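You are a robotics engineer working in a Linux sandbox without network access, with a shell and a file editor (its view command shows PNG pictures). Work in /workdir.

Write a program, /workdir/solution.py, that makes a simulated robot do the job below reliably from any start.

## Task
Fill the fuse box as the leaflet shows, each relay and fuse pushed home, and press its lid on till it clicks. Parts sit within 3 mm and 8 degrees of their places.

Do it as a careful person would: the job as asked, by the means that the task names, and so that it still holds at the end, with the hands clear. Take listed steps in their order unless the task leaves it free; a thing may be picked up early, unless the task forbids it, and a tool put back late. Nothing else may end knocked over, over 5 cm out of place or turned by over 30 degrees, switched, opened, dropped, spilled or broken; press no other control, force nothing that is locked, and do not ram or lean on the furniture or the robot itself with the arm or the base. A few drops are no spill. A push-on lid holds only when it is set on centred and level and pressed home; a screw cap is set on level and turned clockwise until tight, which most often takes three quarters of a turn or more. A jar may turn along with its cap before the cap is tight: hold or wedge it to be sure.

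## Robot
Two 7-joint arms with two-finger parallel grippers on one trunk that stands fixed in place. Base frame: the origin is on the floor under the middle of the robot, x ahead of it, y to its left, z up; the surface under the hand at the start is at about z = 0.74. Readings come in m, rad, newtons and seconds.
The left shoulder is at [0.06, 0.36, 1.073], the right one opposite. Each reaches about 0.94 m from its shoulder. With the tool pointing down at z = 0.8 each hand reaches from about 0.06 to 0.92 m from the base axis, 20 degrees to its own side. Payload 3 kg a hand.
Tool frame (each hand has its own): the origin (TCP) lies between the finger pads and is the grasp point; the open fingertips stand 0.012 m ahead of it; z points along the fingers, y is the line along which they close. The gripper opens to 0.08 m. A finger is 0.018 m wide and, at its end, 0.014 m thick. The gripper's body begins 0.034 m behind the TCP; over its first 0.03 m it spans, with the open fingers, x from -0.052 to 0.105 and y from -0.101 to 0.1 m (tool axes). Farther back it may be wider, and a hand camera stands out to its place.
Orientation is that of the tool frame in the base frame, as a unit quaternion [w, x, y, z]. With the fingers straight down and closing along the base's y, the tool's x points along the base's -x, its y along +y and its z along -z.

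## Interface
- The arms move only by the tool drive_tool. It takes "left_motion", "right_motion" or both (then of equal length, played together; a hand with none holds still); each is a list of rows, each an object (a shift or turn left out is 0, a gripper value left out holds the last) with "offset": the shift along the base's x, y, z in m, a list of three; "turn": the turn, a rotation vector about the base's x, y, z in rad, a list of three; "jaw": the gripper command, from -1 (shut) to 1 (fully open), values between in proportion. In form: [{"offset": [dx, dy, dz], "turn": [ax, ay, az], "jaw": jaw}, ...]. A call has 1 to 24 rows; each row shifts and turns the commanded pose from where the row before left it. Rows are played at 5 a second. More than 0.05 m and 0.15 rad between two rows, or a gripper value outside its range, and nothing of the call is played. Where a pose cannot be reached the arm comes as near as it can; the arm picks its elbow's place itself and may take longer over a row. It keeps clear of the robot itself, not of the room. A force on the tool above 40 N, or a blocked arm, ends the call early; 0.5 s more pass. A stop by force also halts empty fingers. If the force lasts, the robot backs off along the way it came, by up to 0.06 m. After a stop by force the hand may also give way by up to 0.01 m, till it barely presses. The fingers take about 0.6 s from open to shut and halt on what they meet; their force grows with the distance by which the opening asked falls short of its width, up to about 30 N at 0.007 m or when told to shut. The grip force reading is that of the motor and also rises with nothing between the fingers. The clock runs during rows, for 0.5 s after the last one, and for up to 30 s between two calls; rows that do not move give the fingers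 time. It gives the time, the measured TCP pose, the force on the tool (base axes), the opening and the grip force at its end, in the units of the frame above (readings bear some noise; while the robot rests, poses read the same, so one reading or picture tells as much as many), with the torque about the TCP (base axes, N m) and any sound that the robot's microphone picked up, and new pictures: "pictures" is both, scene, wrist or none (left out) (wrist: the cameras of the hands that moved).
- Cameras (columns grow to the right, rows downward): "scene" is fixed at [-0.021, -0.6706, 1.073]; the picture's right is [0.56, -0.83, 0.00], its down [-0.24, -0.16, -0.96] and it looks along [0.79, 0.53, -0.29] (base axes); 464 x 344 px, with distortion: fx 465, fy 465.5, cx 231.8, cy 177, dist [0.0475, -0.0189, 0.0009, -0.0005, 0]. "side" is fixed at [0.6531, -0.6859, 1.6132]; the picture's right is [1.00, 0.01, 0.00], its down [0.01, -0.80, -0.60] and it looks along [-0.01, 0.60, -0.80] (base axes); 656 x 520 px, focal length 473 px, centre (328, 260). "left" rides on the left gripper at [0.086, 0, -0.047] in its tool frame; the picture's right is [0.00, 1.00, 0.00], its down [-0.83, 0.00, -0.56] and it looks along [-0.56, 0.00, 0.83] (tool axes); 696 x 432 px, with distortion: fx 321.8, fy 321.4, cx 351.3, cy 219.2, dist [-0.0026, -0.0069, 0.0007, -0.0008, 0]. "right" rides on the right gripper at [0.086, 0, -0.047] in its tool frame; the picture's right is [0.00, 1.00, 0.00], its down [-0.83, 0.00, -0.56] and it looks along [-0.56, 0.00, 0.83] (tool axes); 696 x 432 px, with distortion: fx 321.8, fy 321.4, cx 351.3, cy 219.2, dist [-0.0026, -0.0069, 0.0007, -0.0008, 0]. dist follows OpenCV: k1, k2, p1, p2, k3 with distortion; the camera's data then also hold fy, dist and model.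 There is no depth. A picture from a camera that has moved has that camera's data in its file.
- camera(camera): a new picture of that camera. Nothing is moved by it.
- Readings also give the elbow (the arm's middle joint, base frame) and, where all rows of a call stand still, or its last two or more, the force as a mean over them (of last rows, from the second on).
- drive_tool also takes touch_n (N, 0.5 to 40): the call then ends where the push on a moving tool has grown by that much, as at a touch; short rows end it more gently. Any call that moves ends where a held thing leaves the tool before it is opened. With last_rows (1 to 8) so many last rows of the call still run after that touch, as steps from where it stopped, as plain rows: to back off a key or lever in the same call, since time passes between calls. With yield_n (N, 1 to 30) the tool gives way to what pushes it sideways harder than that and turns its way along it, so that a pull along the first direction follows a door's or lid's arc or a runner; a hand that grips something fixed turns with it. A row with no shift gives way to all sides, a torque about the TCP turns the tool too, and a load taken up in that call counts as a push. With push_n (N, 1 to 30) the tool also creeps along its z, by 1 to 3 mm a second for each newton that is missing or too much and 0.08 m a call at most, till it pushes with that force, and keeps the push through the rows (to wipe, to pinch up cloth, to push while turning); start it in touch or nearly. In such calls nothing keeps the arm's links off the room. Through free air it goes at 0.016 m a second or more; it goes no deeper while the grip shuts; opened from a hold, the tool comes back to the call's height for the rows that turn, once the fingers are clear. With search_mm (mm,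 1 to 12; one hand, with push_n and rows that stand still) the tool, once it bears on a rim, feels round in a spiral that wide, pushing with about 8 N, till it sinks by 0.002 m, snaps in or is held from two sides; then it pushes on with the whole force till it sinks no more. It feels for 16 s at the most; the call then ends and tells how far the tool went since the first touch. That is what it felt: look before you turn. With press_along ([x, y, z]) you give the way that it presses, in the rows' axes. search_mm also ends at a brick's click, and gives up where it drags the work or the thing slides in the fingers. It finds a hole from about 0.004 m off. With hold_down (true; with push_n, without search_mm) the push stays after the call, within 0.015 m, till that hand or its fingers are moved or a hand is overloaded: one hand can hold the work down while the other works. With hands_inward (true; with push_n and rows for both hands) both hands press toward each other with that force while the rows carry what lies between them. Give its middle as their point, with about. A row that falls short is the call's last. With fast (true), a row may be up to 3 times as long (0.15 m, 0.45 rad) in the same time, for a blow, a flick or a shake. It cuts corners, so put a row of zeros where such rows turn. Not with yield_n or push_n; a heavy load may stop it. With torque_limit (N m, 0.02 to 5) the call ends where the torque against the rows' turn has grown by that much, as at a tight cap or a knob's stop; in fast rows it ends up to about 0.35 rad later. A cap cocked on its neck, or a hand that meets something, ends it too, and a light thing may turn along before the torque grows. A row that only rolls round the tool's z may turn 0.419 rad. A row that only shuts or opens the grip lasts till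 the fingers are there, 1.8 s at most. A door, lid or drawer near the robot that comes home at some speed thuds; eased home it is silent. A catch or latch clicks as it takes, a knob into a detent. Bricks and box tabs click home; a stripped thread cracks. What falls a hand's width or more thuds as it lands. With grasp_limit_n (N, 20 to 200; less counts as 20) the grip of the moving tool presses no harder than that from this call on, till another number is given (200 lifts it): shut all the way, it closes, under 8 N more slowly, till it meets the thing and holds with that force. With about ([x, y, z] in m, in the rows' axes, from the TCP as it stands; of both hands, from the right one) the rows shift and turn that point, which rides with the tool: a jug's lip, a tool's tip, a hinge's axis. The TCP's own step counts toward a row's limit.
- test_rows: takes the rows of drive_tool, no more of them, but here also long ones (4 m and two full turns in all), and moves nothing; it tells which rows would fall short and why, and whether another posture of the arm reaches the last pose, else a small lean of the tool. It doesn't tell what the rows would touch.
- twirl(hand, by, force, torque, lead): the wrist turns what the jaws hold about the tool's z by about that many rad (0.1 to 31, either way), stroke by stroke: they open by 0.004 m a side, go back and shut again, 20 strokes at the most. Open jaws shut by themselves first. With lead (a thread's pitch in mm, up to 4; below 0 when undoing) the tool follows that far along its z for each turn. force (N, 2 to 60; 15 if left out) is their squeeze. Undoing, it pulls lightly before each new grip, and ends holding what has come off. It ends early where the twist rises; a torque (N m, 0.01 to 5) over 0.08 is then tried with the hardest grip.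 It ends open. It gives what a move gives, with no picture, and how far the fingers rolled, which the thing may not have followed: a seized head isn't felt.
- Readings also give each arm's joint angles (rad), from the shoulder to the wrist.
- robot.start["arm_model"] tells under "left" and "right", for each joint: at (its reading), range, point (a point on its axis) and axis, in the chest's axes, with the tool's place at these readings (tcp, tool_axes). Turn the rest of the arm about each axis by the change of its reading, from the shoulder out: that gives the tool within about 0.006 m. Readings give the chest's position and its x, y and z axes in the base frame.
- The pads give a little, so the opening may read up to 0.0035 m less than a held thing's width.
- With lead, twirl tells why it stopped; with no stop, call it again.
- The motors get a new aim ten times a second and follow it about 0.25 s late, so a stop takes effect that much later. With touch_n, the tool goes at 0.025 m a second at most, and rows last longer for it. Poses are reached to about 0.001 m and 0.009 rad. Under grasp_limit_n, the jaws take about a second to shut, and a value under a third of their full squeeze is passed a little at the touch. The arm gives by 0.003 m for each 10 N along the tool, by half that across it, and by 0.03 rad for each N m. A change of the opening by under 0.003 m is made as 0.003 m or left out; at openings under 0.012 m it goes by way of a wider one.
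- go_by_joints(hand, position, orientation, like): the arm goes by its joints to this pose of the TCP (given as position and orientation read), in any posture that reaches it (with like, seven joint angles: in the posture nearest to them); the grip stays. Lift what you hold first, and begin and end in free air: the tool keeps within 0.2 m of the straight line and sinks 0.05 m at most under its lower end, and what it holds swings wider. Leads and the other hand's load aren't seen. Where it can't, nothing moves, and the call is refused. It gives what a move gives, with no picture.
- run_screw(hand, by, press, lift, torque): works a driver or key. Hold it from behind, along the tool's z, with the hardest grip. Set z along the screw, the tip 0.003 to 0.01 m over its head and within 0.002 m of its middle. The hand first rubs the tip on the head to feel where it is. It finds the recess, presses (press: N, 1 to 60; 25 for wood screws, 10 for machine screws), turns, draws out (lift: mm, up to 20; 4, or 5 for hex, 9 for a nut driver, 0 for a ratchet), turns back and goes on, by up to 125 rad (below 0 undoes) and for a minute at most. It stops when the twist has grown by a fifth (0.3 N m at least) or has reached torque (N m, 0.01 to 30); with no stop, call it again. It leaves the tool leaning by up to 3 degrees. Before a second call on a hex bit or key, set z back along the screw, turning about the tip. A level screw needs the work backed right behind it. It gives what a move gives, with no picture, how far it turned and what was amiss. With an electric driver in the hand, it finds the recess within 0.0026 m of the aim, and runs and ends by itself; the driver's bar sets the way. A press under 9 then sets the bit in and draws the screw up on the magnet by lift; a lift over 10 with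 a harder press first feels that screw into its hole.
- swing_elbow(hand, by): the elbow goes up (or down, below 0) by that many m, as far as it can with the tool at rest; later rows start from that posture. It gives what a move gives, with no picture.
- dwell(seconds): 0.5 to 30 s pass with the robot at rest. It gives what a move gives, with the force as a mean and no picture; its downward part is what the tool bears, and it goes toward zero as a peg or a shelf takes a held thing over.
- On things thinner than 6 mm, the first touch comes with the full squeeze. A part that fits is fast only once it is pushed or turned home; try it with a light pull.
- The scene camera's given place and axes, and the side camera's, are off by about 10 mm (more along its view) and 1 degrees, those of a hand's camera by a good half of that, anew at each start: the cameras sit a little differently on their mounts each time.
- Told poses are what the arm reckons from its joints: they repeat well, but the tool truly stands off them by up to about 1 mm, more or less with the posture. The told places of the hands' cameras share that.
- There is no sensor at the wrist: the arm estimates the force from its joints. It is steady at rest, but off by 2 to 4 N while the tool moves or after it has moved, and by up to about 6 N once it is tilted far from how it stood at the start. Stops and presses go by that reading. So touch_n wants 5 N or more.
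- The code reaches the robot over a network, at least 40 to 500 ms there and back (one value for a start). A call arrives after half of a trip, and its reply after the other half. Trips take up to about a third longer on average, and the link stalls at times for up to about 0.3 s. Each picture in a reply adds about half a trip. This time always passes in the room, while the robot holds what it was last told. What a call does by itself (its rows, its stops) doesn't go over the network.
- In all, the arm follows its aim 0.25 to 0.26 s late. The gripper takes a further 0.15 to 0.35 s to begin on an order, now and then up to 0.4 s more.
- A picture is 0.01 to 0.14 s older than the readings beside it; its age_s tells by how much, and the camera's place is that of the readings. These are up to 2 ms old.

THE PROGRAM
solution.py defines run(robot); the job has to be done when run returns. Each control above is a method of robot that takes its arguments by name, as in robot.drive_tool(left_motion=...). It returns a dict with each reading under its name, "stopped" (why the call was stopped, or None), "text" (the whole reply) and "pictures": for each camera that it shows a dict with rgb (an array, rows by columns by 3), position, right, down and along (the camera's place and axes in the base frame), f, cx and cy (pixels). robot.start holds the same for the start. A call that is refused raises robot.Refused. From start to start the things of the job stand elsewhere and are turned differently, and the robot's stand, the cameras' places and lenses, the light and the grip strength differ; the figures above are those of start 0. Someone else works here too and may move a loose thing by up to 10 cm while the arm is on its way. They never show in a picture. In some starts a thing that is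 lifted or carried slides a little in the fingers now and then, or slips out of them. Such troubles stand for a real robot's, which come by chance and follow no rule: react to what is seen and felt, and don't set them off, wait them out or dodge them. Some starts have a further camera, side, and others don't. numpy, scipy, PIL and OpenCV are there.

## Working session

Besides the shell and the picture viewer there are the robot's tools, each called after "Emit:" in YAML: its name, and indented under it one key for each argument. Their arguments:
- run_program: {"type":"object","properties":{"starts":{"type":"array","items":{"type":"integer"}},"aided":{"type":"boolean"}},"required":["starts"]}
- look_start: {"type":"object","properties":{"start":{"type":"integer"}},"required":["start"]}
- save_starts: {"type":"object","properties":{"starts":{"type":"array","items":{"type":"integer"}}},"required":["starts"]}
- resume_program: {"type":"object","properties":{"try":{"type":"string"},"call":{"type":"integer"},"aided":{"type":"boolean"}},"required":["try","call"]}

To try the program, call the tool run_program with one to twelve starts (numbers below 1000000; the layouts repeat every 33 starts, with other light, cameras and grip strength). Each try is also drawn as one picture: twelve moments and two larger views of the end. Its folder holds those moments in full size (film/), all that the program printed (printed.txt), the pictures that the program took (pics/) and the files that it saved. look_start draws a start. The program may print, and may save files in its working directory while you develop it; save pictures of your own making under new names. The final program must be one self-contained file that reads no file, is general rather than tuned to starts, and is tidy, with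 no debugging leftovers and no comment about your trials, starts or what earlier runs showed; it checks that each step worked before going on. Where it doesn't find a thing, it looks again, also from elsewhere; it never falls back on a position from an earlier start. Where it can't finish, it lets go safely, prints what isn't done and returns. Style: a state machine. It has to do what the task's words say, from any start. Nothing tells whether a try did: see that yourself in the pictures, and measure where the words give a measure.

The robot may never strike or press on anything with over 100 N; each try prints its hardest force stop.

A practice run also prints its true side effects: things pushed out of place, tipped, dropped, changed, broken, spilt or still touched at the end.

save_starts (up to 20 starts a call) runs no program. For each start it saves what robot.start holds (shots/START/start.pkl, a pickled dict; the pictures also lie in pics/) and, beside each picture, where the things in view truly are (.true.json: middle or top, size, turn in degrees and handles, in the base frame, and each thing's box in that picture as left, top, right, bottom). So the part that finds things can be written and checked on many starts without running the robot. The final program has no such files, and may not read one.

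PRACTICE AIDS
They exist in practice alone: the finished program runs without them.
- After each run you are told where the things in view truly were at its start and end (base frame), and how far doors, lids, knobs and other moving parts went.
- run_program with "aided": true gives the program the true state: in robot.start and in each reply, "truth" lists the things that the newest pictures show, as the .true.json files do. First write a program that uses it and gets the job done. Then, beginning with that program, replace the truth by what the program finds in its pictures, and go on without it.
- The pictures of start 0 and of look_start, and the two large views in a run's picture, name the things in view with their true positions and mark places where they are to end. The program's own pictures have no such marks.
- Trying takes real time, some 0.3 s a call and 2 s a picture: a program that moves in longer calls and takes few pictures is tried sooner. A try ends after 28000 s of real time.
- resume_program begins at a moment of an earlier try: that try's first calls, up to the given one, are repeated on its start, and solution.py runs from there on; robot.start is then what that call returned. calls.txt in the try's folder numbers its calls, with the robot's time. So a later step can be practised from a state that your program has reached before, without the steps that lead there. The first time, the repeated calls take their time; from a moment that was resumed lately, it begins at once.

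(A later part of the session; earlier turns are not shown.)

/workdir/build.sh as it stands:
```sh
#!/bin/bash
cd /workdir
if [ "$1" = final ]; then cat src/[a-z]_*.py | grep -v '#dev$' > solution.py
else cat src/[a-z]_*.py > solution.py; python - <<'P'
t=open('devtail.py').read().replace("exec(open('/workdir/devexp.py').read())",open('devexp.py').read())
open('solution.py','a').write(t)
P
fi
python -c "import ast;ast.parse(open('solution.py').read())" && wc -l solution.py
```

```bash
cd /workdir && sed -n 331,640p src/h_job.py
```

```text
                self.part = None
                return State.DRAG
        neighbours = [part for part in scene.loose if np.linalg.norm(part.middle - middle) < 0.09
                      and not part.awkward and part is not self.part]
        if neighbours and self.again(("room for", self.part), 3):
            min(neighbours, key=lambda part: np.linalg.norm(part.middle - middle)).awkward = True
        elif self.part.awkward:
            self.part.awkward = False
        else:
            return self.lose_part(middle)
        return State.CHOOSE

    def lose_part(self, place):
        if self.part in self.scene.loose:
            self.scene.loose.remove(self.part)
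        self.lost_at, self.holder = vec(*place[:2], self.scene.floor + 0.01), None
        return State.SEARCH

    def approach(self):
        """Stands the hand over the part and makes sure of it with a close look."""
        scene, part = self.scene, self.part
        for _ in range(2):
            planned = self.grasp
            self.send(planned.hand, planned.pose.moved(EZ * HOVER), planned.opening)
            seen = find_again(part, self.arms.look(planned.hand), scene.bench, scene.screen() + scene.parts_but(part))
            keep('near', self, (seen or part).pose)  #dev
            if seen is None and not part.just_found:
                say('UNSEEN', NCALL[0])  #dev
                return self.lose_part(part.middle)
            if seen is None:
                break
            log('seen %.2f' % seen.score, (seen.middle - part.middle) / MM, rotvec_of(seen.pose.R @ part.pose.R.T) / DEG, seen.middle)  #dev
            part.pose, part.views = seen.pose, seen.views
            self.grasp = self.plan([part])[1]
            if self.grasp is None:
                return State.CHOOSE
            if self.grasp.hand == planned.hand and np.linalg.norm(self.grasp.pose.p - planned.pose.p) < 15 * MM:
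                break
        part.just_found = False
        return State.DRAG if self.grasp.end else State.PICK

    def drag(self):
        """Presses a fingertip on the part, or on the lid, and draws it over the mat."""
        arms, grasp, hand = self.arms, self.grasp, self.grasp.hand
        touching = -4 * MM < self.descend(grasp, 7 * MM) < 5 * MM
        start = arms.pose(hand)
        if touching:
            goal = arms.aim(hand).moved(1.1 * (grasp.end.p - grasp.pose.p))
            path = [arms.aim(hand)] * 5 + [Pose(goal.p, grasp.end.R)]
            arms.follow({hand: path}, step=3 * MM, push_n=6, press_along=[0, 0, -1])
        spot = start.of(EZ * TIP)
        shift = (arms.pose(hand).of(EZ * TIP) - spot) * (0.9, 0.9, 0)
        motion = flat_pose(*spot + shift, 0.9 * Pose(R=arms.pose(hand).R @ start.R.T).yaw) @ Pose(-spot)
        say('DRAG', self.part and self.part.kind.name[:3], touching, ((grasp.end.p - grasp.pose.p) / MM).round()[:2], (shift / MM).round()[:2], round(grasp.cost))  #dev
        arms.rise(hand, HOVER)
        if not self.part:
            self.scene.lid = motion @ self.scene.lid
            return State.FIND_LID
        self.part.pose, self.part.views = motion @ self.part.pose, []
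        self.tries["pick", self.part] = 0
        return self.lose_part(self.part.middle)

    def pick(self):
        arms, grasp, part, hand = self.arms, self.grasp, self.part, self.grasp.hand
        log('grasp', hand, grasp.direct, '%.1f' % grasp.cost, grasp.width, grasp.opening, np.array(lean_and_yaw(hand, grasp.pose)[0]) / DEG)  #dev
        if self.descend(grasp) > 3.5 * MM:
            say('BLOCKED', NCALL[0])  #dev
            arms.rise(hand, HOVER)
            self.tries["pick", part] += 1
            part.views = []
            return State.CHOOSE
        self.held = between_pads(part.kind, arms.pose(hand).inv() @ part.pose)
        self.holder = hand
        self.held = as_felt(part.kind, self.held, arms.set_opening(hand, 0))
        if self.scene.on_deck(part) and not arms.pull_free(hand):
            self.let_go(grasp.opening)
            return State.PRESS_PART
        arms.go(hand, arms.aim(hand).moved(EZ * 10 * MM), arms.aim(hand).moved(EZ * HOVER), step=0.02)
        if arms.opening(hand) < EMPTY:
            say('EMPTY', NCALL[0])  #dev
            return self.lose_part(part.middle)
        ready = grasp.direct and abs(width_between_pads(part.kind, self.held) - arms.opening(hand)) < 3 * MM
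        return State.HAND_OVER if ready and part.suits(self.socket) else State.PUT_DOWN

    def put_down(self):
        """Lays the held part on the free mat in front of the box."""
        arms, hand, part, scene = self.arms, self.holder, self.part, self.scene
        opening = min(arms.opening(hand) + 10 * MM, FULL_OPENING)
        pose = plan_put_down(hand, arms.aim(hand), part, self.held, opening, self.givers(part), scene)
        self.send(hand, pose.moved(EZ * HOVER))
        arms.go(hand, pose.moved(EZ * 15 * MM))
        arms.feel(hand, EZ * (pose.p[2] - arms.pose(hand).p[2]), 6)
        log('put', pose.p, (arms.pose(hand).p - pose.p) / MM, arms.reading['stopped'])  #dev
        part.pose = laid_on(scene.floor, part.kind, arms.pose(hand) @ self.held)
        self.let_go(opening)
        return self.lose_part(part.middle)

    def check_hold(self, *spreads):
        """Measures how the part sits between the fingers, and tells whether it showed."""
        held, score = fit_held(self.part, self.held, self.arms.look(self.holder), spreads)
        keep('held', self, self.held)  #dev
        log('held %.2f' % score, (held.p - self.held.p) / MM, rotvec_of(held.R @ self.held.R.T) / DEG, self.arms.opening(self.holder))  #dev
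        if score > 0.4:
            self.held = between_pads(self.part.kind, held)
        return score > 0.28

    def hand_over(self):
        """The other hand takes the part by its head, which turns it upright."""
        arms, giver, part, deck = self.arms, self.holder, self.part, self.scene.deck
        taker, kind = OTHER[giver], part.kind
        self.send(giver, Pose(deck.p * (1, 0, 1) + vec(-0.185, 0, 0.03), pointing_down(-SIDE[giver] * 90 * DEG)))
        shown = self.check_hold((2, 0.3, 0.7, 0, 1, 0), (3, 0.5, 4, 0, 10, 0))
        plan = shown and plan_handover(giver, kind, self.held, deck)
        if not plan:
            say('NOHAND', NCALL[0])  #dev
            return State.PUT_DOWN
        offer, take, taken = plan
        opening, stand_off = kind.size[0] + 8 * MM, Pose((-0.05, 0, -0.06))
        arms.go(giver, offer)
        self.travel(taker, take @ stand_off, opening)
        view = arms.look(taker)
        expected = arms.pose(giver) @ offer.inv() @ take @ taken
        offered = fit_offered(part, expected, view, arms.pose(giver), arms.opening(giver))
        log('offered', expected.into(offered.p) / MM, rotvec_of(expected.R.T @ offered.R) / DEG)  #dev
        keep('offer', self, view.tool.inv() @ offered)  #dev
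        take = offered @ taken.inv()
        arms.settle(taker, take @ Pose(-EZ * 18 * MM))
        touched = arms.feel(taker, take.p - arms.pose(taker).p, 8)
        taken = between_pads(kind, arms.pose(taker).inv() @ offered)
        log('take', take.into(arms.pose(taker).p) / MM, touched)  #dev
        if touched or abs(arms.set_opening(taker, 0) + PAD_GIVE - kind.size[0]) > 1.4 * MM:
            say('NOTAKE', NCALL[0], touched, arms.opening(taker))  #dev
            arms.set_opening(taker, opening)
            arms.go(taker, take @ Pose(-EZ * 0.06))
            return State.PUT_DOWN
        arms.set_opening(giver, arms.opening(giver) + 12 * MM)
        self.holder, self.held = taker, taken
        arms.go(taker, take @ Pose(-EZ * 0.045))
        arms.go(giver, offer.moved(vec(0, 0.12 * SIDE[giver], 0.05)))
        return State.INSERT

    def insert(self):
        arms, hand, part, deck = self.arms, self.holder, self.part, self.scene.deck
        kind, axes, seat = part.kind, inserting_axes(hand, deck), deck @ self.socket.place
        self.send(hand, Pose(vec(deck.p[0] - 0.17, 0.03 * SIDE[hand], deck.p[2] + 0.06), axes))
        if not self.check_hold((0.4, 0.3, 2.5, 0, 0.5, 0)) or self.held.R[2, 2] > -math.cos(12 * DEG):
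            say('BADHOLD', NCALL[0])  #dev
            return State.PUT_DOWN
        home = max((pose @ self.held.inv() for pose in kind.equals(seat)), key=lambda pose: np.trace(pose.R.T @ axes))
        contacts, start = kind.contact_mm * MM, home.moved(EZ * (kind.contact_mm + 4) * MM)
        start = start.moved(dev_offset(self))  #dev
        self.travel(hand, home.moved(EZ * 0.055))
        arms.settle(hand, start, self.held.of(-EZ * contacts))
        t0, p0 = arms.reading['clock'], arms.pose(hand).p - home.p  #dev
        snapped = arms.feel_in(hand) or self.still_holds() and arms.push_down(hand, 18 * MM)
        log('IN', self.socket, hand, snapped, p0 / MM, (arms.pose(hand).p - home.p) / MM, arms.force(hand), '%.1f' % (arms.reading['clock'] - t0))  #dev
        if not (snapped or self.still_holds()):
            raise Interrupted("the hand is empty")
        if not snapped and arms.pull_free(hand):
            say('MISS', NCALL[0], self.socket.colour, kind.name[:3], ((arms.pose(hand).p - home.p) / MM).round(1))  #dev
            arms.go(hand, home.moved(EZ * 0.055))
            if self.again(("insert", part), 1):
                return State.INSERT
            self.in_doubt = True
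            return State.PUT_DOWN
        part.pose = seat
        self.let_go(kind.size[0] + 4 * MM)
        return self.seat_part() if snapped else State.PRESS_PART

    def seat_part(self):
        self.scene.loose.remove(self.part)
        self.scene.seated[self.socket] = self.part
        return State.CHOOSE

    def press_part(self):
        """The part went into its socket but did not snap, so the fingertips press on its head."""
        hand = min(HANDS, key=lambda h: np.linalg.norm(self.arms.pose(h).p - self.part.middle))
        clicked, height = self.press(hand, self.part.pose.of(EZ * self.part.kind.size[2]))
        return self.seat_part() if clicked or abs(height) < 1.5 * MM else self.lose_part(self.part.middle)

    # The lid

    def find_lid(self):
        """Looks closely at the lid where it was, or else everywhere, and plans how to get it."""
        scene = self.scene
        if not self.again("lid", 14):
            return State.LEAVE
        for last in (scene.lid or self.lid_left_at, None):
            if last:
                self.look_round(vec(*last.p[:2], scene.floor + LID_TOP), 0.3)
            else:
                self.look_everywhere()
            scene.lid = find_lid(self.views, scene.bench, scene.screen(lid=False), self.lid_left_at)
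            for view in self.views: keep('lid', self, scene.lid, view)  #dev
            log('lid', scene.lid and (scene.lid.p, scene.lid.yaw / DEG))  #dev
            if scene.lid:
                break
        if self.open_sockets():
            return State.CHOOSE
        if not scene.lid:
            return State.FIND_LID
        if scene.lid_on_seat() and self.again("press lid", 1):
            return State.PRESS_LID
        self.grasp = plan_lid_fetch(scene)
        if not self.grasp:
            return State.FIND_LID
        return State.TAKE_LID if self.grasp.width else State.DRAG

    def take_lid(self):
        arms, scene, grasp, hand = self.arms, self.scene, self.grasp, self.grasp.hand
        on_box = scene.lid.p[2] > scene.floor + LID_SEAT / 2
        self.send(hand, grasp.pose.moved(EZ * HOVER), grasp.opening)
        moved = not (on_box or lid_still_at(scene.lid, arms.look(hand)))
        keep('lid', self, scene.lid)  #dev
        self.lid_left_at = scene.lid
        if moved and self.again("lid moved", 3) or self.descend(grasp) > 4 * MM:
            say('LIDMOVED', NCALL[0])  #dev
            arms.go(hand, grasp.pose.moved(EZ * HOVER))
            return State.FIND_LID
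        held = arms.pose(hand).inv() @ scene.lid
        self.holder, self.held = hand, held.moved(-EY * held.of(EZ * HANDLE_TOP)[1])
        if abs(arms.set_opening(hand, 0) - grasp.width) > 4 * MM:
            self.let_go(grasp.opening)
            return State.FIND_LID
        if on_box and not arms.pull_free(hand, LID_WEIGHT):
            self.let_go(grasp.opening)
            self.lid_on = scene.lid_on_seat()
            return State.LEAVE if self.lid_on else State.PRESS_LID
        grasp.end = grasp.end @ grasp.pose.inv() @ scene.lid @ self.held.inv()
        scene.lid, self.tries["press lid"] = None, 0
        arms.go(hand, arms.aim(hand).moved(EZ * 10 * MM), grasp.pose.moved(EZ * 0.09), step=0.02)
        return State.SET_LID

    def set_lid(self):
        """Lowers the lid level over the parts, and pushes it down by its handle."""
        arms, hand, home = self.arms, self.holder, self.grasp.end
        home = home.moved(dev_lid_offset(self))  #dev
        self.send(hand, home.moved(EZ * HOVER))
        arms.look(hand)  #dev
        keep('lid', self, arms.pose(hand) @ self.held)  #dev
        arms.feel(hand, -EZ * (HOVER - 24 * MM), 8)
        if arms.pose(hand).p[2] < home.p[2] + 28 * MM:
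            arms.settle(hand, home.moved(EZ * 20 * MM), self.held.p)
            arms.feel(hand, -EZ * 20 * MM, 8)
            proud = arms.pose(hand).p[2] - home.p[2]
            if proud > 3 * MM: say('LIDPROUD', round(proud / MM, 1))  #dev
            self.lid_on = proud < 14 * MM and (proud > 3 * MM and arms.feel_in(hand) or arms.push_down(hand, 25 * MM))
        say('LID', self.lid_on, ((arms.pose(hand).p - home.p) / MM).round(1))  #dev
        self.scene.lid = self.lid_left_at = arms.pose(hand) @ self.held
        self.let_go(self.grasp.opening)
        return State.LEAVE if self.lid_on else State.FIND_LID

    def press_lid(self):
        """The lid sits on the box but has not clicked, so the fingertips press on its handle."""
        spot = self.scene.lid.of(EZ * HANDLE_TOP)
        self.lid_on = self.press(min(HANDS, key=lambda h: np.linalg.norm(spot - SHOULDER[h])), spot)[0]
        return State.LEAVE if self.lid_on else State.FIND_LID

    # When a move was cut short, and at the end

    def recover(self):
        """Notes what has slipped out of the fingers, gets both hands into free air and takes the work up again."""
        arms, hand = self.arms, self.holder
        if not self.again("recover", 30):
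            return State.LEAVE
        arms.ordered = {h: arms.told(h) for h in HANDS}
        if hand and not self.still_holds():
            fallen = arms.pose(hand) @ self.held
            if self.part:
                self.lose_part(fallen.p)
            else:
                self.holder, self.lid_left_at = None, fallen
            arms.set_opening(hand, 15 * MM)
        elif hand and not arms.pull_free(hand, 0 if self.part else LID_WEIGHT):
            self.let_go(arms.opening(hand) + 5 * MM)
            return self.lose_part(arms.pose(hand).p) if self.part else State.FIND_LID
        for hand in HANDS:
            self.get_clear(hand)
        if not self.surveyed:
            return State.FIND_BOX
        if self.holder:
            self.in_doubt = True
            return State.PUT_DOWN if self.part else State.SET_LID
        if self.lost_at is not None:
            return State.SEARCH
        return State.LEAVE if self.lid_on else State.CHOOSE

    def get_clear(self, hand):
        """Raises a hand a little; or much, to unwind the arm, if that is stuck."""
        pose, stuck = self.arms.pose(hand), self.arms.is_stuck(hand)
        if stuck: say('STUCK', NCALL[0])  #dev
        room = PARKED[hand].p[2] - pose.p[2]
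        if room > 5 * MM:
            self.arms.follow({hand: [pulled_in(hand, pose.moved(EZ * (room if stuck else 0.03)))]})
        if stuck:
            self.arms.unwind(hand, PARKED[hand])

    def leave(self):
        """Sets down what a hand may still hold, and takes both hands away."""
        if self.holder:
            self.arms.feel(self.holder, -EZ * 0.25, 6)
            self.let_go(self.arms.opening(self.holder) + 10 * MM)
        for hand in HANDS if self.scene else ():
            self.park(hand)
        return State.DONE


def run(robot):
    Job(robot).run()
```

```bash
cd /workdir && cp devexp_plain.py devexp.py && ./build.sh && tail -60 solution.py
```

```text
2285 solution.py
        if self.lost_at is not None:
            return State.SEARCH
        return State.LEAVE if self.lid_on else State.CHOOSE

    def get_clear(self, hand):
        """Raises a hand a little; or much, to unwind the arm, if that is stuck."""
        pose, stuck = self.arms.pose(hand), self.arms.is_stuck(hand)
        if stuck: say('STUCK', NCALL[0])  #dev
        room = PARKED[hand].p[2] - pose.p[2]
        if room > 5 * MM:
            self.arms.follow({hand: [pulled_in(hand, pose.moved(EZ * (room if stuck else 0.03)))]})
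        if stuck:
            self.arms.unwind(hand, PARKED[hand])

    def leave(self):
        """Sets down what a hand may still hold, and takes both hands away."""
        if self.holder:
            self.arms.feel(self.holder, -EZ * 0.25, 6)
            self.let_go(self.arms.opening(self.holder) + 10 * MM)
        for hand in HANDS if self.scene else ():
            self.park(hand)
        return State.DONE


def run(robot):
    Job(robot).run()


import sys, pickle, os, time, traceback, copy
LOG=open('log.txt','w')
np.set_printoptions(suppress=True,linewidth=250,precision=3,formatter={'float':lambda x:('%.1f'%x if abs(x)>=1.5 or x==0 else '%.3f'%x)})
def log(*a): print(*a,file=LOG,flush=True)
def say(*a): log(*a); SAID.append(' '.join(map(str,a)))
SAID=[]; KEPT=[]; NCALL=[0]; LAST={}
def vd(v): return dict(hand=v.hand,opening=v.opening,rgb=v.rgb,focal=v.focal,centre=v.centre,dist=v.dist,size=v.size,tool=(v.tool.p,v.tool.R),pose=(v.pose.p,v.pose.R),told=(v.told.p,v.told.R))
def keep(tag,job,pose=None,view=None):
    v=view or LAST['view']
    with open('kept.pkl','ab') as f: pickle.dump(dict(tag=tag,view=vd(v),kind=job.part and job.part.kind.name,colour=job.part and job.part.colour,pose=pose and (pose.p,pose.R),socket=SOCKETS.index(job.socket) if job.socket else None,deck=(job.scene.deck.p,job.scene.deck.R),call=NCALL[0]),f)
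def checkpoint(job,state): pass
def dev_offset(job): return np.zeros(3)
def dev_lid_offset(job): return np.zeros(3)
_look=Arms.look
def look(self,hand):
    NCALL[0]+=1; LAST['view']=_look(self,hand); return LAST['view']
Arms.look=look
_play=Arms.play
def play(self,motions,**o):
    NCALL[0]+=1; r=_play(self,motions,**o); R=self.reading
    for h in motions:
        log('      #%d'%NCALL[0],h[0],len(motions[h]),'t%.0f'%R['clock'],self.pose(h).p*1e3,'F',self.force(h),'w%.1f'%(self.opening(h)*1e3),'q',np.round(R[h+'_joint angles'],1).tolist(),R['stopped'] or '',R.get('heard',''))
    return r
Arms.play=play
def checkpoint(job,state):
    if job.given_up or job.tries['recover']>10: raise RuntimeError('dev abort')

def run(robot):
    t=time.time(); job=Job(robot)
    try: job.run()
    except Exception: say(traceback.format_exc())
    print('seated',len(job.scene.seated),'snaps',job.arms.clicks,'clock',job.arms.reading['clock'],'real %.0f'%(time.time()-t),'; '.join(SAID))
```

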